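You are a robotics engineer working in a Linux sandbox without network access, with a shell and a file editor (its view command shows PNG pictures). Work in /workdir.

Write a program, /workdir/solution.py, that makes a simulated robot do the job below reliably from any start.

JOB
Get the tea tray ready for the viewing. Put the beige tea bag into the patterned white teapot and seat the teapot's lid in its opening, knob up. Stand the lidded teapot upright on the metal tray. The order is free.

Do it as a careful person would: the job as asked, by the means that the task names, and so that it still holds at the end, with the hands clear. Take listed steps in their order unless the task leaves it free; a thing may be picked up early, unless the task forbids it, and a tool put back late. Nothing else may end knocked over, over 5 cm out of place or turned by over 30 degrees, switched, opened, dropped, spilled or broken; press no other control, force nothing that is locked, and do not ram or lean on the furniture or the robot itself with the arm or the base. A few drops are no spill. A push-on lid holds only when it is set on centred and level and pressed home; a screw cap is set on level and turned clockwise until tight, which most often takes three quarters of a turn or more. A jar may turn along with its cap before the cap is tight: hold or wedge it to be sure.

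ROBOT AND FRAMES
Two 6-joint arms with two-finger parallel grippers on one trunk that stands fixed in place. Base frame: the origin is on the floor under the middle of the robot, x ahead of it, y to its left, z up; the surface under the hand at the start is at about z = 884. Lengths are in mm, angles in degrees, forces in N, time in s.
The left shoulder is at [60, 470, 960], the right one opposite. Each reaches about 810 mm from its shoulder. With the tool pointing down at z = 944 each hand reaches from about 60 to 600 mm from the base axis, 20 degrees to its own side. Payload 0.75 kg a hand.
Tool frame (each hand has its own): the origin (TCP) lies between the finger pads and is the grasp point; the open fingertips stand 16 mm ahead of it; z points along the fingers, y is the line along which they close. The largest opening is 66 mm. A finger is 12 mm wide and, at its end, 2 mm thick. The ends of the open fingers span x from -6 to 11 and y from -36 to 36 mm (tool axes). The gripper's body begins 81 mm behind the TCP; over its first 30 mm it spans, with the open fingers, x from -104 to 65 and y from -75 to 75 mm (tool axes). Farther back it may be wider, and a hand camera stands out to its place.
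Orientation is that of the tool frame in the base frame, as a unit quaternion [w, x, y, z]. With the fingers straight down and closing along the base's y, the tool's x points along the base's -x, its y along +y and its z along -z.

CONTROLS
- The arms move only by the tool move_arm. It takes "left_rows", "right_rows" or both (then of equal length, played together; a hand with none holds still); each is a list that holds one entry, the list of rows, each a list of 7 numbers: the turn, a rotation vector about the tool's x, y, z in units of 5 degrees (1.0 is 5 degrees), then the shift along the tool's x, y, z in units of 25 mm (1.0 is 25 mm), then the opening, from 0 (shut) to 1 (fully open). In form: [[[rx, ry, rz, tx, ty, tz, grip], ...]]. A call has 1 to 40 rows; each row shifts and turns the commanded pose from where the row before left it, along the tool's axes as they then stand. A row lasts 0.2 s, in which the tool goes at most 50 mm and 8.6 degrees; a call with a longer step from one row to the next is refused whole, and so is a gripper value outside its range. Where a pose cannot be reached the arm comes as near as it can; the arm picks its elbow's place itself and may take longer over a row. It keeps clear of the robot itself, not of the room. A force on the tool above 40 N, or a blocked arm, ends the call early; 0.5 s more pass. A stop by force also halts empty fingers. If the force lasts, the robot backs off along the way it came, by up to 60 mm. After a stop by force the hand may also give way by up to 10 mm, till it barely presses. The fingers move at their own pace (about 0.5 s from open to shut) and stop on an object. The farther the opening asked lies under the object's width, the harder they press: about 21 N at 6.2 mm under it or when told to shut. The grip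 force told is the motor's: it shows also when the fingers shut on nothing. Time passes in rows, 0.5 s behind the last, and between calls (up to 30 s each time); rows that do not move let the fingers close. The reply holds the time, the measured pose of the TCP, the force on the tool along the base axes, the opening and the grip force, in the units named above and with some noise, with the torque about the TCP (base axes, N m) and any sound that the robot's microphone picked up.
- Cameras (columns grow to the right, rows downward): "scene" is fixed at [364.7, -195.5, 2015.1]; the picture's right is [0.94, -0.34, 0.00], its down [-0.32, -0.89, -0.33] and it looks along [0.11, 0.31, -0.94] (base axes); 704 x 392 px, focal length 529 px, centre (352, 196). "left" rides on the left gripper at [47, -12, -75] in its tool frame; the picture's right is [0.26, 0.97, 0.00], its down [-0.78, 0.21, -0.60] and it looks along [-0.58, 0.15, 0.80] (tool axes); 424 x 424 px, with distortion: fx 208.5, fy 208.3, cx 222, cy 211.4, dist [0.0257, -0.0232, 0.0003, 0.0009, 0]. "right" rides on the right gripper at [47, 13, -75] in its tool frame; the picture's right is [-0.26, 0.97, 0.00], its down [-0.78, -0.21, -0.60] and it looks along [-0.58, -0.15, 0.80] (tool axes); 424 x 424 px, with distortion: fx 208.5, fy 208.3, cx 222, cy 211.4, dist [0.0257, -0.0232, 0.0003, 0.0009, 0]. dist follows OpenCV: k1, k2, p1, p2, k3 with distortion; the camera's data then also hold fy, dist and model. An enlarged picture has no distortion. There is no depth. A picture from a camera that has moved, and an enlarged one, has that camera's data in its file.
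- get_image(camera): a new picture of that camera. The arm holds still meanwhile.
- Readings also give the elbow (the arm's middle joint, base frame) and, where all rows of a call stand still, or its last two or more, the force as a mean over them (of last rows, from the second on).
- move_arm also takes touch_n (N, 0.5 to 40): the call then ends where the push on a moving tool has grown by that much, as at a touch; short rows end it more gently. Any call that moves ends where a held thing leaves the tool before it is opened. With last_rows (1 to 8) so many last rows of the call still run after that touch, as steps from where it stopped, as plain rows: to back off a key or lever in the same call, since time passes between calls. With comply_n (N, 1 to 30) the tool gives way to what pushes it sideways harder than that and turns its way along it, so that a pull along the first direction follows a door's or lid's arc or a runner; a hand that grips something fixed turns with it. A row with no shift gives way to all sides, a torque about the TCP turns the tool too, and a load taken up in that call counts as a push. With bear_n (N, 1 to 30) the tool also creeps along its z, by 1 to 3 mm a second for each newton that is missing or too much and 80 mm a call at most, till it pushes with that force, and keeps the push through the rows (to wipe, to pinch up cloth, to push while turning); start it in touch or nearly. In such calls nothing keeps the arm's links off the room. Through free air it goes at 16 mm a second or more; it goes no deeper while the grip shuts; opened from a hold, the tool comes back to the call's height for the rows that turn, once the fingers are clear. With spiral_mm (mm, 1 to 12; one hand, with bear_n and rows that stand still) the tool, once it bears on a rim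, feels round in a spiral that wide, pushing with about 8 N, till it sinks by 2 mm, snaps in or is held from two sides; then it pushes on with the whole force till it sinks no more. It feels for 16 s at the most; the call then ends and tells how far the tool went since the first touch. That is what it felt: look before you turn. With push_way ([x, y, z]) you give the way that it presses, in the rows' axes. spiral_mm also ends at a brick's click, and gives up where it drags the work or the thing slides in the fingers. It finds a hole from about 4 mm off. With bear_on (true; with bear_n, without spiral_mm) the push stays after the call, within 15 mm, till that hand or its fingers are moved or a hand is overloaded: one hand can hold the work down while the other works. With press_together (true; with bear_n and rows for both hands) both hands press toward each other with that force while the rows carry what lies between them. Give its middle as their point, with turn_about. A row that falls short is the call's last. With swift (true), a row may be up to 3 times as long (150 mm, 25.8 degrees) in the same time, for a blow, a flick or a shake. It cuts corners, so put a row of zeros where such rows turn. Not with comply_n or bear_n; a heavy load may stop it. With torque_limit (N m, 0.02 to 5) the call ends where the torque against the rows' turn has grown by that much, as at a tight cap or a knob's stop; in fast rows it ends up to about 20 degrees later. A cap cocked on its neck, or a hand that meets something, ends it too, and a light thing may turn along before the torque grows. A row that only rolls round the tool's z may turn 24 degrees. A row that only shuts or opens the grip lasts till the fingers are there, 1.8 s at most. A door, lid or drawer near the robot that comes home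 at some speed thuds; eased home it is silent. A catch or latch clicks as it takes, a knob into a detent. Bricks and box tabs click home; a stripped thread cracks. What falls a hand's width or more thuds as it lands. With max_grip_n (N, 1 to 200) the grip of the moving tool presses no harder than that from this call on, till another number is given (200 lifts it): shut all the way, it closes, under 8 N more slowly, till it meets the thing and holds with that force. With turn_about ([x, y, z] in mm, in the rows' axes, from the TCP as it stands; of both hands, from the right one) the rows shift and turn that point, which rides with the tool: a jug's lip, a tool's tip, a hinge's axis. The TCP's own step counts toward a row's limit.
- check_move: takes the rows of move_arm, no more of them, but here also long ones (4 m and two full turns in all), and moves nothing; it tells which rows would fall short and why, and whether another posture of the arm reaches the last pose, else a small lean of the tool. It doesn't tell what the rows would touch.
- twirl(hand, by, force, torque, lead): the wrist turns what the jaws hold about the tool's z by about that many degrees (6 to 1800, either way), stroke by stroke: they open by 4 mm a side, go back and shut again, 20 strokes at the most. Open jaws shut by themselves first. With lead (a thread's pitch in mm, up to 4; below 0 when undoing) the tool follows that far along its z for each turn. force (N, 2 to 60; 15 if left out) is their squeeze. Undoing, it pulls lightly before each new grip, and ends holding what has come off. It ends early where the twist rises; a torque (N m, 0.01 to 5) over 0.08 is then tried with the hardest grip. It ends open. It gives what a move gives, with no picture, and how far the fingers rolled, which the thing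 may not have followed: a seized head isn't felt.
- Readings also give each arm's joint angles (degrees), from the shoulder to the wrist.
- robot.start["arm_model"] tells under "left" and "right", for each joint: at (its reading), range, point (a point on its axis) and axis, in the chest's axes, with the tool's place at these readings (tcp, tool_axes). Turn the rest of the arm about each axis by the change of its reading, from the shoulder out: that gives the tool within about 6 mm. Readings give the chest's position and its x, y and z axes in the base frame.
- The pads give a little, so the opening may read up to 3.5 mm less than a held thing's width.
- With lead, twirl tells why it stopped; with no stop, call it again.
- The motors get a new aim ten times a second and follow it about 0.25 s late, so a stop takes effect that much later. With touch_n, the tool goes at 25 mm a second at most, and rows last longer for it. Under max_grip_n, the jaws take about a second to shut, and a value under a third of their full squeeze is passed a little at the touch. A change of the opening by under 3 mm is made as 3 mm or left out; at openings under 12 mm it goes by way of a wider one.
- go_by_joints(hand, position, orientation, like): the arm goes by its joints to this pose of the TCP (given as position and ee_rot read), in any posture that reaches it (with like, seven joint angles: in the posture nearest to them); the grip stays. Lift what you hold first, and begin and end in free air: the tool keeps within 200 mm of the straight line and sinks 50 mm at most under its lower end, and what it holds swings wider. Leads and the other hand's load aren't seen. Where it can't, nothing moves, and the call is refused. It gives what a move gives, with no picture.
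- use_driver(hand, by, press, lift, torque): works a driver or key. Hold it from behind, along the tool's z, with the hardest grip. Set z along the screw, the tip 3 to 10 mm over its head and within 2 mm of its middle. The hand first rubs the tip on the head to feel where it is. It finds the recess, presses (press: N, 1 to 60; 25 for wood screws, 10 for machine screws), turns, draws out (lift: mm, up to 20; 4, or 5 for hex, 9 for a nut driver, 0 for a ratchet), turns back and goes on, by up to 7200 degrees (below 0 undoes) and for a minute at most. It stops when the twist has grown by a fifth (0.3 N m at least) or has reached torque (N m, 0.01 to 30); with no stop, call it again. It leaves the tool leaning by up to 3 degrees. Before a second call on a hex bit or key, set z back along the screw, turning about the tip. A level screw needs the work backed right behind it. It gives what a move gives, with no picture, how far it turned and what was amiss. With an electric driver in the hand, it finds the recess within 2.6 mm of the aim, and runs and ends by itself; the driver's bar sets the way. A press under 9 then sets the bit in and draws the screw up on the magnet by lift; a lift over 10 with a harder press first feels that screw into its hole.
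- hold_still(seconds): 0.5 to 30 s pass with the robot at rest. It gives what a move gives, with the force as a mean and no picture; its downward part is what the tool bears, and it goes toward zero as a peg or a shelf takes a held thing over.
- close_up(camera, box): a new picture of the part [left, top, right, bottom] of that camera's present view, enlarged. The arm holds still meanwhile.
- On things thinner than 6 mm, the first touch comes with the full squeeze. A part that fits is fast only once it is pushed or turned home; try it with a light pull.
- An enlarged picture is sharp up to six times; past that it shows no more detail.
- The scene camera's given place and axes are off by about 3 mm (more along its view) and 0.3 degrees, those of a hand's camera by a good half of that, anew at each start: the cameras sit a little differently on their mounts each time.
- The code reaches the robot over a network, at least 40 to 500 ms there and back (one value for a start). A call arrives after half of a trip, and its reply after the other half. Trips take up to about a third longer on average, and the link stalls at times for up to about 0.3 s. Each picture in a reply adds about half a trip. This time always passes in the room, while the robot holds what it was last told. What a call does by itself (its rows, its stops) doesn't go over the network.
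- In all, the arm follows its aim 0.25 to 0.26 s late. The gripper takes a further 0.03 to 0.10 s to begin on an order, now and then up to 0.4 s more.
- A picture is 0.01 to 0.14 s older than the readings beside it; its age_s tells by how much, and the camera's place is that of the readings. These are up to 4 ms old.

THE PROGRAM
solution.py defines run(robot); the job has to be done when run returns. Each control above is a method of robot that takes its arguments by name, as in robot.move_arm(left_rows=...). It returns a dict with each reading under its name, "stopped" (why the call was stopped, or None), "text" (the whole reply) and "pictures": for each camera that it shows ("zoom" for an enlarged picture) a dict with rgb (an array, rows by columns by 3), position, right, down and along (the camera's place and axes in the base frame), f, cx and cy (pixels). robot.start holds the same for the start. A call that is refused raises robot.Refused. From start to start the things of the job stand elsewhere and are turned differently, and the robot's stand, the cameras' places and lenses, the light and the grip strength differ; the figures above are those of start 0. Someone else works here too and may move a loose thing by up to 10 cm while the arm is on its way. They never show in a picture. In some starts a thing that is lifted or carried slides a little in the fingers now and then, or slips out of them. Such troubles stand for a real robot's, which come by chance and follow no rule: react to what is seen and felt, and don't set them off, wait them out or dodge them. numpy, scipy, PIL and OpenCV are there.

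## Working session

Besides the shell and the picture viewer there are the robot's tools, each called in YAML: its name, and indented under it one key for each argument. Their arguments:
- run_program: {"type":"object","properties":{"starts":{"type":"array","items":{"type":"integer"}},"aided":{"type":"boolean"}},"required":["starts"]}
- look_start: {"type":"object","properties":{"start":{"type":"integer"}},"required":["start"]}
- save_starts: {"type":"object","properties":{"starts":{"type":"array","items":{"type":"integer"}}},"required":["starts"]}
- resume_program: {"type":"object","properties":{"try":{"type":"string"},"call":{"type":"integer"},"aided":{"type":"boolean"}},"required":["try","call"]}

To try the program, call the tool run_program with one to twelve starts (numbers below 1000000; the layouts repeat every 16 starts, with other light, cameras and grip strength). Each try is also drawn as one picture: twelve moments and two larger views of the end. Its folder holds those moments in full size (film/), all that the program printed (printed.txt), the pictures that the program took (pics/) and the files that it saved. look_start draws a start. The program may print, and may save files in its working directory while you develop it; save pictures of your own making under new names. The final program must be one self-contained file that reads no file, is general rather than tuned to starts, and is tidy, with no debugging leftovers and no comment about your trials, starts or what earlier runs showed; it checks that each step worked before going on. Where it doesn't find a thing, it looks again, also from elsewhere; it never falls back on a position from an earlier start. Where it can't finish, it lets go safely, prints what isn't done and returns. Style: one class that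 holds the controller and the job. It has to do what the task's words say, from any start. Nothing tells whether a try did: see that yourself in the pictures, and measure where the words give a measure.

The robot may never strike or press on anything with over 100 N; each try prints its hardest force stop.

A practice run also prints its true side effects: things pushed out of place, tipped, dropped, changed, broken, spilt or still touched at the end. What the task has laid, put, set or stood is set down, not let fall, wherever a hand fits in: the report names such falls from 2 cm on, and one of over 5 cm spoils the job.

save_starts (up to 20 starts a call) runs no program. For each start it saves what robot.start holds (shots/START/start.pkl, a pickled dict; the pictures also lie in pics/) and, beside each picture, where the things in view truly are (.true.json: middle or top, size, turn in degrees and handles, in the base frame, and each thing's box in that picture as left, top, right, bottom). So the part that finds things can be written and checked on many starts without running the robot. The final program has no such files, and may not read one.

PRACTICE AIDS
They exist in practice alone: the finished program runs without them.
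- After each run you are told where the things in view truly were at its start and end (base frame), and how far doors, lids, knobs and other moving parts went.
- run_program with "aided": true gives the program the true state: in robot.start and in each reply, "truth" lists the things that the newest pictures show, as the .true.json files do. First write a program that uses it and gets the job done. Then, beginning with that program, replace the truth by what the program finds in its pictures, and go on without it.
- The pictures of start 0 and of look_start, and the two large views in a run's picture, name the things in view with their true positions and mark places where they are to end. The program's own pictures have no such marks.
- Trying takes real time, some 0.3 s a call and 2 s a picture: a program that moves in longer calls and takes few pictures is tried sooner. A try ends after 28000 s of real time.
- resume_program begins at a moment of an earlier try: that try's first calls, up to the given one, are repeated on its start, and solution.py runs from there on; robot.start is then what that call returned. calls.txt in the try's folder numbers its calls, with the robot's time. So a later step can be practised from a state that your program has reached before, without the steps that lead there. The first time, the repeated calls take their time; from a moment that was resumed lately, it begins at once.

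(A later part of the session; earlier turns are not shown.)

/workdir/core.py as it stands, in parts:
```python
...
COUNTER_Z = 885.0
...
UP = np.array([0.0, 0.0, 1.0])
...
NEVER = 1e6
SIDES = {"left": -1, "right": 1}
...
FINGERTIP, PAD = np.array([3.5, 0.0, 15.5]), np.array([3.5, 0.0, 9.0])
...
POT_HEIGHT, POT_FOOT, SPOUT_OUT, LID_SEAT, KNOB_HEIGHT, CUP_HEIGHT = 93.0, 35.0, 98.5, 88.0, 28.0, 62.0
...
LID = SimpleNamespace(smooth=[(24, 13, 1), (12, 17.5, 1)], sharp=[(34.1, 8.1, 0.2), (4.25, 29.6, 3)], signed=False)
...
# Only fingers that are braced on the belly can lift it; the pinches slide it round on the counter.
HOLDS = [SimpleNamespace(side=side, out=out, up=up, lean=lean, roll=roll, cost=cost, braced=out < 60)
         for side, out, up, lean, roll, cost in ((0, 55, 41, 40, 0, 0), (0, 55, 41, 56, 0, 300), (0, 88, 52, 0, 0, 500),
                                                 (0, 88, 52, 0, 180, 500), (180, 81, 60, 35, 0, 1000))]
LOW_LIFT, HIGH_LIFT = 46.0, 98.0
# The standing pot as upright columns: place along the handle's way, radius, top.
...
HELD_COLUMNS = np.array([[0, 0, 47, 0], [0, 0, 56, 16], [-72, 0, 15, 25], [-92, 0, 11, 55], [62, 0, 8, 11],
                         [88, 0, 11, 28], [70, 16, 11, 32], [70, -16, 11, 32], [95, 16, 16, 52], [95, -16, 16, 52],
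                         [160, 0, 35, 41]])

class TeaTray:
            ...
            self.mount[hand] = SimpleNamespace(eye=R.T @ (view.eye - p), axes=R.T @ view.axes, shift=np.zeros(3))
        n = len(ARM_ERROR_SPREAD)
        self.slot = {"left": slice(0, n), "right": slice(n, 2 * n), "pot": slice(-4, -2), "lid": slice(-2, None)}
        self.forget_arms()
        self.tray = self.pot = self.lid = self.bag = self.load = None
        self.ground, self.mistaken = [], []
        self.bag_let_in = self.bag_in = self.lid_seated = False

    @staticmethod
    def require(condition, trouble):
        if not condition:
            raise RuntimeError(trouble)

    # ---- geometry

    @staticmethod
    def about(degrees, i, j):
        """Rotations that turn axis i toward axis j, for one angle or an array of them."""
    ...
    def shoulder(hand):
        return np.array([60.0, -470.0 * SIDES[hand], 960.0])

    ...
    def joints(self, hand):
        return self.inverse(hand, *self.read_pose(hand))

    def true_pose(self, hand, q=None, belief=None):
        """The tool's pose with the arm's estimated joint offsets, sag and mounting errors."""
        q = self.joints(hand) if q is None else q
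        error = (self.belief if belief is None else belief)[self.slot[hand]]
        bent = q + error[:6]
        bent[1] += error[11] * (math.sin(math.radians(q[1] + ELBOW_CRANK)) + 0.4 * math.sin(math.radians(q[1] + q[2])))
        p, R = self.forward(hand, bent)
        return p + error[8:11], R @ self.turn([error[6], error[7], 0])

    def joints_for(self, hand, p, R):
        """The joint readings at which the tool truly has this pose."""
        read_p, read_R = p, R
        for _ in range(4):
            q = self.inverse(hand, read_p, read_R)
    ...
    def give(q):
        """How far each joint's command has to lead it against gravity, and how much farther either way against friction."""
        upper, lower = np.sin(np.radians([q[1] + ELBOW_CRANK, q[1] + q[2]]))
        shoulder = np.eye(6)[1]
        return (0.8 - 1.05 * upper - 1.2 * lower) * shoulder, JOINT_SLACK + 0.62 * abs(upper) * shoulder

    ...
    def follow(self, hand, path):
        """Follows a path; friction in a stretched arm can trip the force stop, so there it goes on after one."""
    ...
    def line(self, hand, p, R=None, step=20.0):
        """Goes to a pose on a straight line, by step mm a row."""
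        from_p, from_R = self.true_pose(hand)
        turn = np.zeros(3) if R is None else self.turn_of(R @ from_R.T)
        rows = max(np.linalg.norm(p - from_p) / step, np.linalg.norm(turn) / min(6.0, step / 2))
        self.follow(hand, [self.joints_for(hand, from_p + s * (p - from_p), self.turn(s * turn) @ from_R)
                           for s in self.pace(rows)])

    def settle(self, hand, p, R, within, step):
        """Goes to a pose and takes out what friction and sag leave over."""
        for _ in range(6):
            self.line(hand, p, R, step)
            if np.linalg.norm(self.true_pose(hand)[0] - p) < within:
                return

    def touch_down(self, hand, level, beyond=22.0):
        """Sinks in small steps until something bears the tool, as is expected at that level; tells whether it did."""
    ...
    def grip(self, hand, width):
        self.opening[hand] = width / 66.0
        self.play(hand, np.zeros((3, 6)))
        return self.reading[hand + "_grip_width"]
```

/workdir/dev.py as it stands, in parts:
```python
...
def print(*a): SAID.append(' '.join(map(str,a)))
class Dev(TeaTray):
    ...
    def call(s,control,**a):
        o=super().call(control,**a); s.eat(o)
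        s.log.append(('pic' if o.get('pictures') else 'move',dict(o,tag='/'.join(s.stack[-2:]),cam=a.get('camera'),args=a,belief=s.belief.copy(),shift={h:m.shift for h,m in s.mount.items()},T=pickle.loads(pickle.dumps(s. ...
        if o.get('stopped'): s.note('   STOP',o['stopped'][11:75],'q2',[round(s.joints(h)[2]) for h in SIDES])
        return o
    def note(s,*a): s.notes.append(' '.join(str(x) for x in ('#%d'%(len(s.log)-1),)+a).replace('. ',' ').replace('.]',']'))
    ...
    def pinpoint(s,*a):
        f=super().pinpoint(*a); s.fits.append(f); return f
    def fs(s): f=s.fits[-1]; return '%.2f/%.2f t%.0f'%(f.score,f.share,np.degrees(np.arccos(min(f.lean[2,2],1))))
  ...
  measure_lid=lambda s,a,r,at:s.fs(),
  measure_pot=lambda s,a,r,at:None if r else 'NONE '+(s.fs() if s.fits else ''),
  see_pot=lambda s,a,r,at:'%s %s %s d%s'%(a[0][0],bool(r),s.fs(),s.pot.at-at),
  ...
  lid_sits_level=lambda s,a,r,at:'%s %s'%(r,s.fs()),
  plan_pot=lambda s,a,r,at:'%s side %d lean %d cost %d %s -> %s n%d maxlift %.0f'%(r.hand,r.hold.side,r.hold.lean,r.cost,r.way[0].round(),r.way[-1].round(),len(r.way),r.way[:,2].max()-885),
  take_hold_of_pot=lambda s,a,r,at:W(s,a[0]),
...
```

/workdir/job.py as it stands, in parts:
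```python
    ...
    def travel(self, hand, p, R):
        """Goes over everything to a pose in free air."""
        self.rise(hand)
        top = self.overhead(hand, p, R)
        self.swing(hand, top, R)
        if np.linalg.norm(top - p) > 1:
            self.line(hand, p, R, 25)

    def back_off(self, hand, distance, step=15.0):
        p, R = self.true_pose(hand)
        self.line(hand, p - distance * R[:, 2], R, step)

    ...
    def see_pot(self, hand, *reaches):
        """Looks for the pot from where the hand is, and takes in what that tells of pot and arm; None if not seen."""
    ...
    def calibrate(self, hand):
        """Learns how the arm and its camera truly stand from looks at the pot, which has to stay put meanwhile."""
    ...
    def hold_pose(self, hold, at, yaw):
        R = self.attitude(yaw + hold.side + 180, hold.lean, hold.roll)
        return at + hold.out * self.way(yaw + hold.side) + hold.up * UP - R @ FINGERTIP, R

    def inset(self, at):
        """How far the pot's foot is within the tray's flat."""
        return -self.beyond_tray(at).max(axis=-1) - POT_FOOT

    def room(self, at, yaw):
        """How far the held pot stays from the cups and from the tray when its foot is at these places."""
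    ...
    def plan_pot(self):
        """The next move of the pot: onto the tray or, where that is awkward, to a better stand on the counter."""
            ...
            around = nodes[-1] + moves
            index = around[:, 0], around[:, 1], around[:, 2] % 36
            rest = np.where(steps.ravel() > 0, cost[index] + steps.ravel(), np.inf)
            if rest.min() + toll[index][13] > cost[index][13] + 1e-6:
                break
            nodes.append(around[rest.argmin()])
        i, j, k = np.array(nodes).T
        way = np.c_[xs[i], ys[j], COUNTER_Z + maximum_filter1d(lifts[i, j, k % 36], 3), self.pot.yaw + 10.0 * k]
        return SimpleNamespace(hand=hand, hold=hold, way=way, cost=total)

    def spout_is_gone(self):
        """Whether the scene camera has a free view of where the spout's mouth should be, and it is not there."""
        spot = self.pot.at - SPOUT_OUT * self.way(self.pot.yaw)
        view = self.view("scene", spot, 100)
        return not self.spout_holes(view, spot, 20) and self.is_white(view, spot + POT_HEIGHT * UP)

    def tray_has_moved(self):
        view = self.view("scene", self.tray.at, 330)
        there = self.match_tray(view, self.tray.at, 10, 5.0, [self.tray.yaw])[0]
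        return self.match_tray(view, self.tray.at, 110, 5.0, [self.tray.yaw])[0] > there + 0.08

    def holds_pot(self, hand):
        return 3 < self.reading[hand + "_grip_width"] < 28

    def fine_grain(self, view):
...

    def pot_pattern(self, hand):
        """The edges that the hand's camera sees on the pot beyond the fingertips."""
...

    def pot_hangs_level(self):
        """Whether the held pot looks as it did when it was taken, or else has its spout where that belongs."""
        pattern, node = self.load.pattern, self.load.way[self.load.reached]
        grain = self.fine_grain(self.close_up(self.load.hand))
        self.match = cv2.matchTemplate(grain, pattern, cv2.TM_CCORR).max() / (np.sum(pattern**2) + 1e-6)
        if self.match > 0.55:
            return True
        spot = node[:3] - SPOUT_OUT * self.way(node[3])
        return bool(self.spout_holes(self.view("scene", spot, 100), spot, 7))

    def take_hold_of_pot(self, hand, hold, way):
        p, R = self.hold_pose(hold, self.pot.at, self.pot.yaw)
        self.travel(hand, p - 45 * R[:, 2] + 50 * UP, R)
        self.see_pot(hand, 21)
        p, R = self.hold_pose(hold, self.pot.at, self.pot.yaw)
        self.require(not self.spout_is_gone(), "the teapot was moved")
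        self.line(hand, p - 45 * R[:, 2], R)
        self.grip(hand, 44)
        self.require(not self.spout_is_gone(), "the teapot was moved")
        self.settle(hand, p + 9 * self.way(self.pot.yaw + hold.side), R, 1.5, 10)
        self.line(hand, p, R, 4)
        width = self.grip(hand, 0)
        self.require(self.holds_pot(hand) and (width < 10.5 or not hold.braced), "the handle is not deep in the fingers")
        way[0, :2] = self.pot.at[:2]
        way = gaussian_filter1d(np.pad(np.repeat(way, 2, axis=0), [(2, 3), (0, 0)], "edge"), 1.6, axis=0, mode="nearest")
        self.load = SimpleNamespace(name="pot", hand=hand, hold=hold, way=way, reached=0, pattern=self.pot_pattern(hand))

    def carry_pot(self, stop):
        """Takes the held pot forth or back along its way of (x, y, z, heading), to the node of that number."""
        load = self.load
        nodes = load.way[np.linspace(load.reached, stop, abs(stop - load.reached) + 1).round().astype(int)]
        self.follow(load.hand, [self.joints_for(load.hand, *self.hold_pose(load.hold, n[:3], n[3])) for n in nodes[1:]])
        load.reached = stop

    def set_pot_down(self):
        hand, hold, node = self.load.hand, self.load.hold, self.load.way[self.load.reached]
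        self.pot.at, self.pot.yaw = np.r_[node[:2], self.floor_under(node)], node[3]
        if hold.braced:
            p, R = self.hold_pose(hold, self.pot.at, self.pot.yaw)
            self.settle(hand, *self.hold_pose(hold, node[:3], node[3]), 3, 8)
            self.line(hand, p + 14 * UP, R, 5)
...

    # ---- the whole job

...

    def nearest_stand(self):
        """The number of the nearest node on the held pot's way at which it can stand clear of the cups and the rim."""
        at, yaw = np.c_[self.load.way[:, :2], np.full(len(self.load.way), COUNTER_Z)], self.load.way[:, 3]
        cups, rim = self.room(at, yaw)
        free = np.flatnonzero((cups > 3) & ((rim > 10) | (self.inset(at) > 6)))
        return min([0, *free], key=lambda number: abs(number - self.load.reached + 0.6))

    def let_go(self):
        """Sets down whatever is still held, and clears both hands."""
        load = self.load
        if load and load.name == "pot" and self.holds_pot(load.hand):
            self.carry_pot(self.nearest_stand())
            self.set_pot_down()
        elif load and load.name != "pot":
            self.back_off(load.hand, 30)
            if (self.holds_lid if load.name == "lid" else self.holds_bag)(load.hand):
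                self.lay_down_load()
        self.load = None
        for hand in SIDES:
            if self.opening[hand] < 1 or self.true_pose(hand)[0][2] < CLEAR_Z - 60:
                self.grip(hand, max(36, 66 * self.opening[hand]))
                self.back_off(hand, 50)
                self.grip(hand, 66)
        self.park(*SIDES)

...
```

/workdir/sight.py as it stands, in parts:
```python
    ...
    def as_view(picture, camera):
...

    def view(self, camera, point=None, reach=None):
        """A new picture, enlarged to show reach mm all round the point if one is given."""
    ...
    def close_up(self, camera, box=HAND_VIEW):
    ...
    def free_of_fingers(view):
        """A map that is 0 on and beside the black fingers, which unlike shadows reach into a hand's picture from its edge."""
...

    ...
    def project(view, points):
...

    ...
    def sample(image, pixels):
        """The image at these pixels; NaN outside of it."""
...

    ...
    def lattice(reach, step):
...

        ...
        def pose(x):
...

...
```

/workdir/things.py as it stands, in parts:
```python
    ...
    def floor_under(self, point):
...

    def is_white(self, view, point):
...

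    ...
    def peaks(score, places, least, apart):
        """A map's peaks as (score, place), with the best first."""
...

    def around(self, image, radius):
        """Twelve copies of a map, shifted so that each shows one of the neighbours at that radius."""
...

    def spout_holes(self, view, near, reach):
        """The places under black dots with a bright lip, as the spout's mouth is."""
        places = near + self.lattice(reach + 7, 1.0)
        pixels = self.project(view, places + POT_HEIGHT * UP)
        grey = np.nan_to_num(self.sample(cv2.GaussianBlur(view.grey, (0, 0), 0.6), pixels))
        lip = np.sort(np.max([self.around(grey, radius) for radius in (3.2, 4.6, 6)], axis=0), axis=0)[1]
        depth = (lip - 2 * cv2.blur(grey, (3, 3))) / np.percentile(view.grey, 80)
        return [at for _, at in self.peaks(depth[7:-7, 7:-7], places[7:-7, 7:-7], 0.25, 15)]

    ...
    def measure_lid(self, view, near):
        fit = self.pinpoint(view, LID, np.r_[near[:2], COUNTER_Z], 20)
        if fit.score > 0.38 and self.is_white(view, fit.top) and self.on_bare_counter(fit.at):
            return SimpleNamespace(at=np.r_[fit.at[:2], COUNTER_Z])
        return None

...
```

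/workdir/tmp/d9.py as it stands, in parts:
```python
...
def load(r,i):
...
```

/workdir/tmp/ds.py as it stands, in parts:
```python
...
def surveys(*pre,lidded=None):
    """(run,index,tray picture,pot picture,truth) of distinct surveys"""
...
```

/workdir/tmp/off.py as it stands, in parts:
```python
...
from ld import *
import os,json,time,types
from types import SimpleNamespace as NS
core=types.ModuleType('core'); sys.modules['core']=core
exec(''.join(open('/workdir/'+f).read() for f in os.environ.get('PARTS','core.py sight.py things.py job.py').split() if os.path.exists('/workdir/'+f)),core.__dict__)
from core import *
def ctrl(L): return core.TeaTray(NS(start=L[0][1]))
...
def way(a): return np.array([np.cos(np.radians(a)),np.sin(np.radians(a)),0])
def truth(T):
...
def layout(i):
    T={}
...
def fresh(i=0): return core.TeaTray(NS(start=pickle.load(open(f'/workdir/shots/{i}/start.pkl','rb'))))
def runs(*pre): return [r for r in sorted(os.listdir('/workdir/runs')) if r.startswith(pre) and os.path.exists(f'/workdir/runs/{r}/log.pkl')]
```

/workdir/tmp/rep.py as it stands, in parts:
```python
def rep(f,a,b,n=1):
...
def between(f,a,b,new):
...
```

resume_program:
  try: "022_start2"
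  call: 172

```text
start 2: the program ran to its end; ended at 269 s after 16 calls; force stops 2, the hardest at 40 N; side effects: teapot is still touched; picture: runs/025_start2/film.png
truly, at the start (base frame, mm): tea bag middle [450.0, -170.0, 890.0]; teapot middle [434.0, 64.0, 932.0], turned 72.0 degrees; teapot lid middle [419.0, 431.0, 901.0], turned -39.0 degrees; tea tray top [689.0, 216.0, 889.0], turned -92.0 degrees; teacup middle [603.0, 177.0, 920.0], turned -92.0 degrees; teacup middle [613.0, 352.0, 920.0], turned -92.0 degrees
truly, at the end (base frame, mm): teapot middle [750.0, 87.0, 938.0], turned 152.0 degrees; teapot lid middle [751.0, 85.0, 994.0], turned 1.0 degrees; teacup middle [603.0, 177.0, 920.0], turned -92.0 degrees; tea tray middle [689.0, 216.0, 893.0], turned -92.0 degrees; teacup middle [613.0, 352.0, 920.0], turned -92.0 degrees; side plate middle [1100.0, 85.0, 903.0], turned 90.0 degrees; dinner plate middle [1100.0, 85.0, 899.0], turned 90.0 degrees; round place mat middle [1100.0, 85.0, 886.0], turned 90.0 degrees
[-1.  0.] [ 0.  -0.6] -6 -3 z990  [44.8  0.  51.4]
[-2.  0.] [-0.  -0.5] 15 -4 z990  [44.7  0.  51.4]
[-3.  0.] [-0.  -0.3] 24 -8 z990  [44.7  0.  51.6]
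[-4.  0.] [-0.  -0.4] 21 -12 z990  [44.7  0.  51.6]
[-5.  0.] [-0.1 -0.3] 4 -1 z990 STOP [44.6  0.  51.6]
[-6.  0.] [-0.1 -0.1] -4 -5 z987  [44.6  0.  51.9]
[-7.  0.] [-0.1 -0.2] 9 -7 z988  [44.6  0.  51.8]
[-8.  0.] [-0.2 -0.1] 7 -13 z988  [44.6  0.  51.8]
[-9.  0.] [-0.2 -0.2] 29 -9 z988  [44.5  0.  51.8]
[-10.   0.] [-0.2 -0.1] 5 -1 z989 STOP [44.5  0.  51.8]
[-11.   0.] [-0.2 -0. ] 5 -2 z987  [44.5  0.  51.8]
[-10.   0.] [-0.1 -0.2] -2 -0 z987  [44.5  0.  52. ]
[-9.  0.] [0.4 0.1] -5 1 z979  [45.1  0.  52.1]
[-8.  0.] [1.1 0.3] 0 3 z969  [45.8  0.  52.2]
[-7.  0.] [2.5 0.3] -11 1 z952  [47.2  0.  52.3]
```

```bash
cd /workdir/tmp && cat > r3.py <<'EOF'
from off import *
for i in range(16):
    s=fresh(i); T=layout(i); s.calibrated=set(SIDES)
    s.tray=NS(at=np.r_[T.tray[:2],885],yaw=T.tray_yaw,columns=[c for k in T.cups for c in((k,44,951),(k+58*way(T.tray_yaw),11,945))])
    s.pot=NS(at=T.pot,yaw=T.yaw,lidded=True); s.ground=[T.pot,T.lid,T.bag,s.tray.at]
    for _ in range(3):
        p=s.plan_pot(); e=p.way[-1]
        if p.hold.braced:
            w=np.vstack([np.r_[p.way[0,:2],885,p.way[0,3]],p.way,np.r_[e[:2],889,e[3]]])
            q=np.array([s.joints_for(p.hand,*s.hold_pose(p.hold,n[:3],n[3])) for n in w]); r=np.linalg.norm((w[:,:3]-s.shoulder(p.hand))[:,:2],axis=1)
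            back=q[:,1]-np.minimum.accumulate(q[::-1,1])[::-1]; hi=(q[:,1]>33)[1:]
            print('%2d %s%d c%4d'%(i,p.hand[0],p.hold.lean,p.cost),'start q1 %.0f->%.0f q2 %.0f r %.0f'%(q[0,1],q[1,1],q[1,2],r[0]),'| end q1 %.0f q2 %.0f r %.0f'%(q[-2,1],q[-2,2],r[-1]),'| back at q1>33: %.1f'%(back[1:]*hi).max(),'max q1 %.0f'%q[1:-1,1].max())
        s.pot.at,s.pot.yaw=np.r_[e[:2],885],e[3]
        if s.inset(s.pot.at)>0: break
EOF
python3 r3.py
```

```text
 0 l40 c 459 start q1 40->38 q2 56 r 501 | end q1 36 q2 60 r 668 | back at q1>33: 8.7 max q1 38
 1 r40 c 257 start q1 29->26 q2 76 r 601 | end q1 38 q2 57 r 705 | back at q1>33: 0.0 max q1 38
 2 l56 c1834 start q1 33->29 q2 80 r 551 | end q1 50 q2 42 r 706 | back at q1>33: 7.4 max q1 50
 3 r56 c 723 start q1 31->27 q2 83 r 586 | end q1 43 q2 54 r 779 | back at q1>33: 0.3 max q1 43
 4 l56 c1141 start q1 9->4 q2 118 r 425 | end q1 50 q2 43 r 721 | back at q1>33: 2.5 max q1 50
 5 l40 c 312 start q1 33->31 q2 68 r 509 | end q1 37 q2 58 r 661 | back at q1>33: 7.3 max q1 37
 6 r40 c 897 start q1 34->32 q2 67 r 693 | end q1 44 q2 44 r 743 | back at q1>33: 0.0 max q1 44
 7 l56 c1000 start q1 23->18 q2 97 r 572 | end q1 44 q2 54 r 765 | back at q1>33: 8.8 max q1 44
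 8 l40 c 638 start q1 -2->-7 q2 121 r 418 | end q1 29 q2 71 r 584 | back at q1>33: 0.0 max q1 29
 9 l56 c1115 start q1 -3->-10 q2 135 r 360 | end q1 48 q2 45 r 697 | back at q1>33: 1.8 max q1 48
10 r40 c 344 start q1 34->32 q2 66 r 698 | end q1 40 q2 53 r 729 | back at q1>33: 1.0 max q1 40
11 l40 c 648 start q1 19->15 q2 93 r 308 | end q1 36 q2 59 r 589 | back at q1>33: 2.6 max q1 36
12 r40 c 503 start q1 36->34 q2 63 r 670 | end q1 38 q2 55 r 723 | back at q1>33: 30.1 max q1 38
13 l40 c 272 start q1 34->32 q2 66 r 475 | end q1 36 q2 59 r 657 | back at q1>33: 6.3 max q1 36
14 l40 c 246 start q1 -10->-15 q2 130 r 431 | end q1 19 q2 88 r 583 | back at q1>33: 0.0 max q1 19
15 l40 c 782 start q1 -20->-25 q2 138 r 392 | end q1 36 q2 60 r 605 | back at q1>33: 0.0 max q1 36
```

```bash
cd /workdir/tmp && cat > s1.py <<'EOF'
from ds import *
def dep(s,view,near,reach,k):
    places = near + s.lattice(reach + 7, 1.0)
    pixels = s.project(view, places + POT_HEIGHT * UP)
    grey = np.nan_to_num(s.sample(cv2.GaussianBlur(view.grey, (0, 0), 0.6), pixels))
    lip = np.sort(np.max([s.around(grey, radius) for radius in (3.2, 4.6, 6)], axis=0), axis=0)[1]
    depth = (lip - k * cv2.blur(grey, (3, 3))) / np.percentile(view.grey, 80)
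    return s.peaks(depth[7:-7, 7:-7], places[7:-7, 7:-7], 0.0, 15)
res={k:[] for k in (2,1.5,1.2,1)}
for r,i,s,vt,vp,t in surveys('014','015','016','018','020','022'):
    hole=t.pot-SPOUT_OUT*way(t.yaw)
    for k in res:
        P=dep(s,vp,t.pot,208,k); tr=[(n,sc) for n,(sc,at) in enumerate(P) if np.linalg.norm((at-hole)[:2])<16]
        n,sc=tr[0] if tr else (99,0)
        fa=[x for x,at in P if np.linalg.norm((at-hole)[:2])>=16]
        res[k].append((sc,n,max(fa+[0]),r[:3]+r[9:],i))
for k,v in res.items():
    print(k,len(v),'lowest',[('%.2f'%a[0],a[1],a[3]) for a in sorted(v)[:7]],'worst rank',sorted(a[1] for a in v)[-4:],'false p50/90/max',np.percentile([a[2] for a in v],[50,90,100]).round(2))
L=pickle.load(open('/workdir/runs/022_start7/log.pkl','rb')); s=ctrl(L)
for i in (245,165,166):
    o=L[i][1]
    if o['cam']!='scene': continue
    v=s.as_view(o['pictures']['zoom'],'scene'); t=truth(o['T'])
    print(i,t.pot-SPOUT_OUT*way(t.yaw),{k:[(round(float(a),2),b.round().tolist()) for a,b in dep(s,v,t.pot,130,k)[:2]] for k in (2,1.2)})
EOF
time python3 s1.py
```

```text
2 133 lowest [('0.34', 0, '0209'), ('0.34', 0, '0209'), ('0.44', 0, '02013'), ('0.45', 0, '01813'), ('0.45', 0, '02213'), ('0.45', 0, '01813'), ('0.46', 0, '02213')] worst rank [0, 0, 0, 0] false p50/90/max [0.06 0.19 0.46]
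1.5 133 lowest [('0.44', 0, '0209'), ('0.44', 0, '0209'), ('0.57', 0, '02013'), ('0.58', 0, '01813'), ('0.58', 0, '02213'), ('0.59', 0, '01813'), ('0.59', 0, '02213')] worst rank [0, 0, 0, 0] false p50/90/max [0.11 0.29 0.51]
1.2 133 lowest [('0.50', 0, '0209'), ('0.50', 0, '0209'), ('0.64', 0, '02010'), ('0.65', 0, '02013'), ('0.66', 0, '01813'), ('0.66', 0, '01811'), ('0.66', 0, '02213')] worst rank [0, 0, 0, 0] false p50/90/max [0.18 0.37 0.54]
1 133 lowest [('0.54', 0, '0209'), ('0.54', 0, '0209'), ('0.66', 0, '02010'), ('0.69', 0, '02213'), ('0.70', 0, '01811'), ('0.70', 0, '02013'), ('0.71', 0, '01614')] worst rank [0, 0, 0, 0] false p50/90/max [0.26 0.43 0.56]
245 [724.928 -55.498 889.   ] {2: [(0.18, [721.0, -55.0, 889.0]), (0.02, [611.0, 80.0, 889.0])], 1.2: [(0.5, [721.0, -55.0, 889.0]), (0.13, [611.0, 80.0, 889.0])]}
166 [639.594  78.571 925.   ] {2: [(0.54, [633.0, 75.0, 925.0]), (0.09, [527.0, 189.0, 925.0])], 1.2: [(0.65, [633.0, 74.0, 925.0]), (0.24, [531.0, 196.0, 925.0])]}
real	0m17.236s
user	0m14.616s
sys	0m3.056s
```

```bash
cd /workdir/tmp && cat > l5.py <<'EOF'
from off import *
T_,F_=[],[]
for r in runs('014','015','016','018','019','020','021','022'):
    L=pickle.load(open(f'/workdir/runs/{r}/log.pkl','rb')); s=ctrl(L)
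    idx=[int(l.split()[0][1:]) for l in open(f'/workdir/runs/{r}/notes.txt') if ' measure_lid ' in l][:12]
    for i in idx:
        o=L[i][1]
        if o['cam']!='scene': continue
        v=s.as_view(o['pictures']['zoom'],'scene'); v.free=s.free_of_fingers(v); t=truth(o['T'])
        ray=v.axes@np.r_[(np.array(v.grey.shape[::-1])/2-v.centre)/v.f,1]; near=v.eye+ray*(885-v.eye[2])/ray[2]
        f=s.pinpoint(v,LID,near,20); ok=np.linalg.norm((f.at-t.lid)[:2])<18
        (T_ if ok else F_).append((round(float(f.score),2),round(float(f.share),2),int(s.is_white(v,f.top)),int(np.linalg.norm((f.at-t.pot)[:2])),r[:3]+r[9:],i))
print(len(T_),sorted(T_)[:12]); print(len(F_),sorted(F_)[::-1][:12])
EOF
time python3 l5.py
```

```text
52 [(0.37, 0.27, 1, 292, '02013', 87), (0.38, 0.32, 1, 292, '01813', 85), (0.4, 0.33, 1, 293, '02213', 88), (0.5, 0.61, 1, 296, '01813', 80), (0.52, 0.69, 1, 296, '02013', 84), (0.52, 0.71, 1, 296, '02213', 83), (0.56, 0.26, 1, 104, '0168', 107), (0.58, 0.45, 1, 113, '0188', 103), (0.58, 0.64, 1, 285, '02213', 103), (0.65, 0.79, 1, 234, '0160', 118), (0.67, 0.83, 1, 234, '0220', 104), (0.67, 0.84, 1, 234, '0200', 83)]
81 [(0.73, 0.45, 0, 28, '01810', 204), (0.35, 0.18, 1, 32, '02014', 86), (0.34, 0.21, 1, 31, '02214', 85), (0.34, 0.2, 1, 31, '02114', 37), (0.34, 0.18, 1, 32, '01614', 89), (0.31, 0.28, 1, 750, '0188', 97), (0.3, 0.14, 1, 734, '0188', 107), (0.29, 0.25, 1, 745, '0168', 102), (0.29, 0.19, 0, 386, '02114', 40), (0.29, 0.18, 1, 728, '0168', 112), (0.29, 0.18, 0, 386, '02214', 87), (0.29, 0.17, 0, 387, '02014', 89)]
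real	0m9.707s
user	0m8.778s
sys	0m1.104s
```

```bash
cd /workdir/tmp && cat > ed4.py <<'EOF'
from rep import *
rep('things.py','fit.score > 0.38 and','fit.score > 0.33 and')
rep('things.py','depth = (lip - 2 * cv2.blur(grey, (3, 3)))','depth = (lip - 1.3 * cv2.blur(grey, (3, 3)))')
rep('things.py','places[7:-7, 7:-7], 0.25, 15)','places[7:-7, 7:-7], 0.3, 15)')
rep('things.py','"""The places under black dots','"""The places under dark dots')
between('core.py','HOLDS = [','LOW_LIFT, HIGH_LIFT','''HOLDS = [SimpleNamespace(side=side, out=out, up=up, lean=lean, roll=roll, cost=cost, braced=out < 70)
         for side, out, up, lean, roll, cost in ((0, 63, 41, 40, 0, 0), (0, 63, 41, 56, 0, 400), (0, 88, 52, 0, 0, 500),
                                                 (0, 88, 52, 0, 180, 500), (180, 81, 60, 35, 0, 1000))]
BRACING_PUSH = 8.0
# With the pot in the hand, a shoulder that leans farther than this can sink but hardly lift again.
SHOULDER_LIFTS_TO = 38.0
''')
rep('core.py','[70, 16, 11, 32], [70, -16, 11, 32], [95, 16, 16, 52], [95, -16, 16, 52],\n                         [160, 0, 35, 41]','[76, 16, 11, 32], [76, -16, 11, 32], [102, 16, 16, 50], [102, -16, 16, 50],\n                         [165, 0, 35, 41]')
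between('core.py','''            q = self.joints(hand)
            sag, most = self.give(q)
            self.aim[hand] = np.clip''','''    @staticmethod
    def pace''','''            q = self.joints(hand)
            if not stopped:
                sag, most = self.give(q)
                self.aim[hand] = np.clip(self.aim[hand], q + sag - most, q + sag + most)
                return
            if "force" not in stopped or q[2] > 65:
                break
            path = path[np.abs(np.array(path) - q).max(axis=1).argmin():]
        raise RuntimeError(f"the {hand} arm was stopped: {stopped}")

''')
between('job.py','    def pot_hangs_level','    # ---- the whole job','''    def pot_hangs_level(self):
        """Whether the held pot looks as it did when it was taken, or else has its spout where that belongs."""
        view, pattern = self.close_up(self.load.hand), self.load.pattern
        self.match = cv2.matchTemplate(self.fine_grain(view), pattern, cv2.TM_CCORR).max() / (np.sum(pattern**2) + 1e-6)
        if self.match > 0.55:
            return True
        spot = view.pose[0] + view.pose[1] @ self.load.spout - POT_HEIGHT * UP
        return bool(self.spout_holes(self.view("scene", spot, 100), spot, 8))

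    def take_hold_of_pot(self, hand, hold):
        p, R = self.hold_pose(hold, self.pot.at, self.pot.yaw)
        self.travel(hand, p - 45 * R[:, 2] + 50 * UP, R)
        self.see_pot(hand, 21)
        self.require(not self.spout_is_gone(), "the teapot was moved")
        outward = self.way(self.pot.yaw + hold.side)
        at = self.pot.at - BRACING_PUSH * hold.braced * outward
        p, R = self.hold_pose(hold, at, self.pot.yaw)
        self.line(hand, p - 45 * R[:, 2], R)
        self.grip(hand, 44)
        self.require(not self.spout_is_gone(), "the teapot was moved")
        self.settle(hand, p + 9 * outward, R, 1.5, 10)
        self.line(hand, p, R, 4)
        self.pot.at, width = at, self.grip(hand, 0)
        self.require(self.holds_pot(hand) and (width < 10.5 or not hold.braced), "the handle is not deep in the fingers")

    def start_carrying(self, hand, hold, way):
        """Notes how the pot sits in the hand and rounds off its way of (x, y, z, heading), with the joints for it."""
        way[0, :2] = self.pot.at[:2]
        way = gaussian_filter1d(np.pad(np.repeat(way, 2, axis=0), [(2, 3), (0, 0)], "edge"), 1.6, axis=0, mode="nearest")
        path = np.array([self.joints_for(hand, *self.hold_pose(hold, node[:3], node[3])) for node in way])
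        if hold.braced:
            shoulder = path[path[:, 1].argmin():, 1]
            shoulder[:] = np.minimum(shoulder, np.maximum(np.minimum.accumulate(shoulder[::-1])[::-1], SHOULDER_LIFTS_TO))
        p, R = self.true_pose(hand)
        spout = R.T @ (self.pot.at - SPOUT_OUT * self.way(self.pot.yaw) + POT_HEIGHT * UP - p)
        self.load = SimpleNamespace(name="pot", hand=hand, hold=hold, way=way, path=path, reached=0, spout=spout,
                                    pattern=self.pot_pattern(hand))

    def carry_pot(self, stop):
        """Takes the held pot forth or back along its way, to the node of that number."""
        load = self.load
        self.follow(load.hand, load.path[np.linspace(load.reached, stop, abs(stop - load.reached) + 1).astype(int)[1:]])
        load.reached = stop

    def set_pot_down(self):
        hand, hold, node = self.load.hand, self.load.hold, self.load.way[self.load.reached]
        self.pot.at, self.pot.yaw = np.r_[node[:2], self.floor_under(node)], node[3]
        if hold.braced:
            p, R = self.hold_pose(hold, self.pot.at, self.pot.yaw)
            self.line(hand, p + 16 * UP, R, 5)
            self.require(self.touch_down(hand, p[2]), "nothing bears the teapot")
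        self.grip(hand, 36)
        self.load = None
        self.back_off(hand, 60, 12)
        self.grip(hand, 66)

    def move_pot(self):
        hand, hold, way = self.plan_pot()
        if hand not in self.calibrated:
            self.calibrate(hand)
        self.take_hold_of_pot(hand, hold)
        self.start_carrying(hand, hold, way)
        if hold.braced:
            self.settle(hand, *self.true_pose(hand, self.load.path[0]), 4, 8)
        for stop in np.linspace(0, len(self.load.way) - 1, len(self.load.way) // 6 + 2):
            self.carry_pot(round(stop))
            self.require(self.holds_pot(hand), "the teapot has slipped out")
            self.require(not hold.braced or self.pot_hangs_level(), "the teapot slides in the fingers")
        if self.tray_has_moved():
            self.carry_pot(0)
        self.set_pot_down()

''')
rep('job.py','return SimpleNamespace(hand=hand, hold=hold, way=way, cost=total)','self.total = total\n        return hand, hold, way')
between('job.py','    def nearest_stand','        elif load and load.name != "pot":','''    def nearest_stand(self):
        """The number of the nearest node on the held pot's way at which it can stand clear of the cups and the rim."""
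        way, shoulder, reached = self.load.way, self.load.path[:, 1], self.load.reached
        at = np.c_[way[:, :2], np.full(len(way), COUNTER_Z)]
        cups, rim = self.room(at, way[:, 3])
        free = (cups > 3) & ((rim > 10) | (self.inset(at) > 6))
        free[[0, -1]] = True
        too_heavy = (shoulder[reached] > SHOULDER_LIFTS_TO + 2) & (shoulder < shoulder[reached] - 0.5)
        return int(np.argmin(np.abs(np.arange(len(way)) - reached + 0.6) + 12 * too_heavy + NEVER * ~free))

    def let_go(self):
        """Sets down whatever is still held, and clears both hands."""
        load = self.load
        if load and load.name == "pot" and self.holds_pot(load.hand):
            try:
                self.carry_pot(self.nearest_stand())
                self.set_pot_down()
            except RuntimeError:
                self.touch_down(load.hand, COUNTER_Z + load.hold.up + FINGERTIP[2])
''')
rep('dev.py',"(r.hand,r.hold.side,r.hold.lean,r.cost,r.way[0].round(),r.way[-1].round(),len(r.way),r.way[:,2].max()-885)","(r[0],r[1].side,r[1].lean,s.total,r[2][0].round(),r[2][-1].round(),len(r[2]),r[2][:,2].max()-885)")
rep('dev.py',"measure_pot=lambda s,a,r,at:None if r else 'NONE '+(s.fs() if s.fits else '')","measure_pot=lambda s,a,r,at:None if r or 'measure_pot' in s.notes[-1:].__repr__() else 'NONE '+(s.fs() if s.fits else '')")
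rep('dev.py',"if o.get('stopped'): s.note(","if o.get('stopped') and 'STOP' not in ''.join(s.notes[-2:]): s.note(")
EOF
python3 ed4.py; sed -i 's/^import os,json,time,types/import os,json,time,types/' off.py; cat >> off.py <<'EOF'
def plan(s): h,hold,w=s.plan_pot(); return NS(hand=h,hold=hold,way=w,cost=getattr(s,'total',0))
EOF
sed -i 's/p=s.plan_pot()/p=plan(s)/' r1.py r2.py r3.py; python3 r3.py; cd ..; sh build.sh
```

```text
 0 l40 c 524 start q1 40->39 q2 54 r 501 | end q1 34 q2 63 r 668 | back at q1>33: 10.1 max q1 39
 1 r40 c 255 start q1 28->26 q2 77 r 601 | end q1 36 q2 60 r 705 | back at q1>33: 0.0 max q1 36
 2 l56 c1852 start q1 33->29 q2 80 r 551 | end q1 49 q2 44 r 706 | back at q1>33: 8.6 max q1 49
 3 r40 c 719 start q1 30->27 q2 75 r 586 | end q1 42 q2 48 r 746 | back at q1>33: 0.0 max q1 42
 4 l40 c1185 start q1 5->1 q2 113 r 425 | end q1 39 q2 54 r 653 | back at q1>33: 1.0 max q1 39
 5 l40 c 312 start q1 34->32 q2 67 r 509 | end q1 35 q2 60 r 661 | back at q1>33: 7.8 max q1 37
 6 r40 c 778 start q1 32->30 q2 70 r 693 | end q1 42 q2 49 r 743 | back at q1>33: 0.0 max q1 42
 7 l40 c1031 start q1 21->18 q2 88 r 572 | end q1 46 q2 41 r 744 | back at q1>33: 0.0 max q1 46
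 8 l40 c 638 start q1 -3->-7 q2 122 r 418 | end q1 29 q2 71 r 584 | back at q1>33: 0.0 max q1 29
 9 l40 c1074 start q1 -9->-14 q2 129 r 360 | end q1 44 q2 45 r 647 | back at q1>33: 0.2 max q1 44
10 r40 c 316 start q1 33->30 q2 69 r 698 | end q1 38 q2 57 r 729 | back at q1>33: 0.0 max q1 38
11 l40 c 614 start q1 13->10 q2 101 r 301 | end q1 36 q2 60 r 589 | back at q1>33: 2.7 max q1 36
12 r40 c 494 start q1 35->33 q2 65 r 670 | end q1 36 q2 59 r 723 | back at q1>33: 0.0 max q1 36
13 l40 c 286 start q1 33->30 q2 69 r 472 | end q1 35 q2 61 r 657 | back at q1>33: 6.8 max q1 36
14 l40 c 246 start q1 -11->-16 q2 131 r 431 | end q1 18 q2 89 r 583 | back at q1>33: 0.0 max q1 18
15 l40 c 777 start q1 -22->-27 q2 140 r 392 | end q1 35 q2 61 r 605 | back at q1>33: 0.0 max q1 35
1427 solution.py
```

run_program:
  starts: [2,7,4,9,6,3]
  aided: true

```text
start 2: the program ran to its end; ended at 293 s after 206 calls; force stops 0; side effects: none; picture: runs/026_start2/film.png
truly, at the start (base frame, mm): tea bag middle [450.0, -170.0, 890.0]; teapot middle [434.0, 64.0, 932.0], turned 72.0 degrees; teapot lid middle [419.0, 431.0, 901.0], turned -39.0 degrees; tea tray top [689.0, 216.0, 889.0], turned -92.0 degrees; teacup middle [603.0, 177.0, 920.0], turned -92.0 degrees; teacup middle [613.0, 352.0, 920.0], turned -92.0 degrees
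truly, at the end (base frame, mm): tea bag middle [736.0, 337.0, 903.0]; teapot middle [746.0, 320.0, 936.0], turned 122.0 degrees; teapot lid middle [743.0, 323.0, 992.0], turned -32.0 degrees; tea tray top [689.0, 216.0, 889.0], turned -92.0 degrees
truly, parts that move: top island drawer slides from 0 (shut) to 424 (open) mm: 0 at the start, 0 to 0 on the way, 0 at the end; dishwasher door turns from 0 (shut) to 88 (open) degrees: -0 at the start, -0 to -0 on the way, -0 at the end
Done: th 0 troubles

start 7: the program ran to its end; ended at 276 s after 194 calls; force stops 0; side effects: none; picture: runs/026_start7/film.png
truly, at the start (base frame, mm): tea bag middle [400.0, -220.0, 890.0]; teapot middle [318.0, -43.0, 932.0], turned 77.0 degrees; teapot lid middle [356.0, 352.0, 901.0], turned -24.0 degrees; tea tray top [664.0, -76.0, 889.0], turned -71.0 degrees; teacup middle [544.0, 23.0, 920.0], turned -71.0 degrees; teacup middle [598.0, -144.0, 920.0], turned -72.0 degrees
truly, at the end (base frame, mm): tea bag middle [658.0, 40.0, 903.0]; teapot middle [665.0, 31.0, 936.0], turned 127.0 degrees; teapot lid middle [665.0, 33.0, 992.0], turned -23.0 degrees; tea tray top [664.0, -76.0, 889.0], turned -71.0 degrees
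truly, parts that move: top island drawer slides from 0 (shut) to 424 (open) mm: 0 at the start, 0 to 0 on the way, 0 at the end; dishwasher door turns from 0 (shut) to 88 (open) degrees: -0 at the start, -0 to -0 on the way, -0 at the end
Done: th 0 troubles

start 4: the program ran to its end; ended at 243 s after 197 calls; force stops 0; side effects: none; picture: runs/026_start4/film.png
truly, at the start (base frame, mm): tea bag middle [400.0, 30.0, 890.0]; teapot middle [385.0, 194.0, 932.0], turned -169.0 degrees; teapot lid middle [364.0, 352.0, 901.0], turned 140.0 degrees; tea tray top [652.0, 216.0, 889.0], turned -90.0 degrees; teacup middle [572.0, 349.0, 920.0], turned -90.0 degrees; teacup middle [567.0, 174.0, 920.0], turned -90.0 degrees
truly, at the end (base frame, mm): tea bag middle [694.0, 309.0, 904.0]; teapot middle [703.0, 325.0, 936.0], turned 120.0 degrees; teapot lid middle [703.0, 326.0, 992.0], turned 52.0 degrees; tea tray top [652.0, 216.0, 889.0], turned -90.0 degrees
truly, parts that move: top island drawer slides from 0 (shut) to 424 (open) mm: 0 at the start, 0 to 0 on the way, 0 at the end; dishwasher door turns from 0 (shut) to 88 (open) degrees: -0 at the start, -0 to -0 on the way, -0 at the end
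Done: th 0 troubles

start 9: the program ran to its end; ended at 324 s after 187 calls; force stops 0; side effects: none; picture: runs/026_start9/film.png
truly, at the start (base frame, mm): tea bag middle [400.0, -70.0, 890.0]; teapot middle [328.0, 227.0, 932.0], turned -178.0 degrees; teapot lid middle [311.0, 465.0, 901.0], turned -163.0 degrees; tea tray top [626.0, 199.0, 889.0], turned -96.0 degrees; teacup middle [561.0, 340.0, 920.0], turned -96.0 degrees; teacup middle [537.0, 167.0, 920.0], turned -97.0 degrees
truly, at the end (base frame, mm): teapot middle [661.0, 97.0, 936.0], turned -171.0 degrees; teapot lid middle [657.0, 97.0, 992.0], turned 167.0 degrees; tea tray top [626.0, 199.0, 889.0], turned -96.0 degrees
truly, parts that move: top island drawer slides from 0 (shut) to 424 (open) mm: 0 at the start, 0 to 0 on the way, 0 at the end
Done: th 0 troubles

start 6: the program ran to its end; ended at 333 s after 252 calls; force stops 0; side effects: none; picture: runs/026_start6/film.png
truly, at the start (base frame, mm): tea bag middle [400.0, -120.0, 890.0]; teapot middle [334.0, 170.0, 932.0], turned -106.0 degrees; teapot lid middle [383.0, 465.0, 901.0], turned 120.0 degrees; tea tray top [673.0, 122.0, 889.0], turned 98.0 degrees
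truly, at the end (base frame, mm): teapot middle [645.0, 12.0, 936.0], turned -142.0 degrees; teapot lid middle [645.0, 10.0, 992.0], turned 43.0 degrees; tea tray top [673.0, 122.0, 889.0], turned 98.0 degrees
truly, parts that move: top island drawer slides from 0 (shut) to 424 (open) mm: 0 at the start, 0 to 0 on the way, 0 at the end; dishwasher door turns from 0 (shut) to 88 (open) degrees: -0 at the start, -0 to -0 on the way, -0 at the end; tap lever turns from 0 (shut) to 50 (open) degrees: 0 at the start, 0 to 0 on the way, 0 at the end
Done: th 2 troubles

start 3: the program ran to its end; ended at 257 s after 185 calls; force stops 0; side effects: none; picture: runs/026_start3/film.png
truly, at the start (base frame, mm): tea bag middle [400.0, -120.0, 890.0]; teapot middle [397.0, 12.0, 932.0], turned -175.0 degrees; teapot lid middle [311.0, 235.0, 901.0], turned 136.0 degrees; tea tray top [666.0, 75.0, 889.0], turned -94.0 degrees; teacup middle [596.0, 213.0, 920.0], turned -94.0 degrees; teacup middle [578.0, 40.0, 920.0], turned -95.0 degrees
truly, at the end (base frame, mm): tea bag middle [665.0, -14.0, 904.0]; teapot middle [666.0, -31.0, 936.0], turned -145.0 degrees; teapot lid middle [663.0, -32.0, 992.0], turned 154.0 degrees; tea tray top [666.0, 75.0, 889.0], turned -94.0 degrees
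truly, parts that move: top island drawer slides from 0 (shut) to 424 (open) mm: 0 at the start, 0 to 0 on the way, 0 at the end; dishwasher door turns from 0 (shut) to 88 (open) degrees: -0 at the start, -0 to -0 on the way, -0 at the end; tap lever turns from 0 (shut) to 50 (open) degrees: 0 at the start, 0 to 0 on the way, 0 at the end
Done: th 0 troubles
```

```bash
cd /workdir/tmp && python3 sm.py 026 | cut -c1-175; grep -h bag_shows ../runs/026_start[69]/notes.txt | cut -c1-100
```

```text
== 026_start2
#83 bag_shows_inside False T bag [439 83 899] pot [434 65 932] 73.0 t0 lid [419 431 901] t0
#94 find seek_bag None 
#141 plan_pot left 0 56 1801 [430 65 931 74] -> [745 320 931 124] n38 46
#144 see_pot l True 0.62/0.58 t1 d[ 2.8 -3.3 0.6]
#174 pot_hangs_level True match 0.86 node 46/81 t6 w6.6 f32 q2 53 lean 61
#176 pot_hangs_level True match 0.86 node 51/81 t6 w6.6 f32 q2 55 lean 61
#206 survey pot [742.1 321 889 ] 122 lidded 2 (0.66/0.52 t1) tray [686 214] 88 cols 5 inset 17 T bag [736 337 903] pot [746 320 936] 122.0 t0 lid [743 323 992] t0
== 026_start3
#130 plan_pot right 0 40 694 [ 397 19 931 -176] -> [ 667 -26 931 -146] n20 46
#185 survey pot [665.3 -26 889 ] -145 lidded 2 (0.70/0.69 t0) tray [668 82] 86 cols 4 inset 22 T bag [665 -14 904] pot [666 -31 936] -145.0 t0 lid [663 -32 992] t0
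== 026_start4
#126 plan_pot left 0 40 1151 [ 383 197 931 -170] -> [ 698 332 931 -240] n39 46
#129 see_pot l True 0.66/0.74 t2 d[3.4 0.8 1.1]
#139 take_hold_of_pot w7.5 f28 q2 118 lean 40
#197 survey pot [703.3 329.3 889 ] 120 lidded 2 (0.51/0.50 t1) tray [651 219] 90 cols 5 inset 17 T bag [694 309 904] pot [703 325 936] 120.0 t0 lid [703 326 992] t0
== 026_start6
#29 surprise pot 501
#29 see_pot r False 0.97/0.87 t1 d[0 0 0]
#33 surprise pot 5187
#33 see_pot r False 0.95/0.90 t1 d[0 0 0]
#37 surprise pot 3917
#37 see_pot r False 0.72/0.68 t3 d[0 0 0]
#41 !! the teapot was moved
#78 !! the teapot is out of reach
#97 lay_down_load done
#123 touch True sunk 5.1 n 8 over 5.2 fz 10 q2 66
#197 plan_pot right 0 40 655 [ 402 131 931 -111] -> [ 642 11 931 -141] n17 46
#252 survey pot [642.7 13.1 889 ] -142 lidded 2 (0.75/0.69 t1) tray [674 124] 98 cols 5 inset 23 T bag [634 -3 903] pot [645 12 936] -142.0 t0 lid [645 10 992] t0
== 026_start7
#113 pot_shows_under_lid False w14.1 f33 q2 67 lean 27
#135 plan_pot left 0 56 1035 [316 -41 931 78] -> [661 34 931 128] n32 46
#138 see_pot l True 0.56/0.58 t2 d[ 3.5 -3 -1.2]
#194 survey pot [658.9 33.8 889 ] 127 lidded 2 (0.54/0.47 t0) tray [660 -75] 110 cols 6 inset 27 T bag [658 40 903] pot [665 31 936] 127.0 t0 lid [665 33 992] t0
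== 026_start9
#127 plan_pot left 0 56 1058 [ 333 228 931 -179] -> [ 663 93 931 -169] n27 46
#130 see_pot l True 0.57/0.55 t2 d[ 3.6 -3.2 3.4]
#177 touch True sunk 17.6 n 12 over 5.5 fz -1 q2 53
#187 survey pot [664.7 96.5 889 ] -171 lidded 2 (0.51/0.50 t1) tray [632 199] 84 cols 4 inset 26 T bag [650 105 902] pot [661 97 936] -171.0 t0 lid [657 97 992] t0
#147 bag_shows_inside True T bag [402 112 899] pot [403 130 932] -111.0 t0 lid [383 465 901] t0
#81 bag_shows_inside True T bag [318 237 899] pot [328 227 932] -178.0 t0 lid [311 465 901] t0
```

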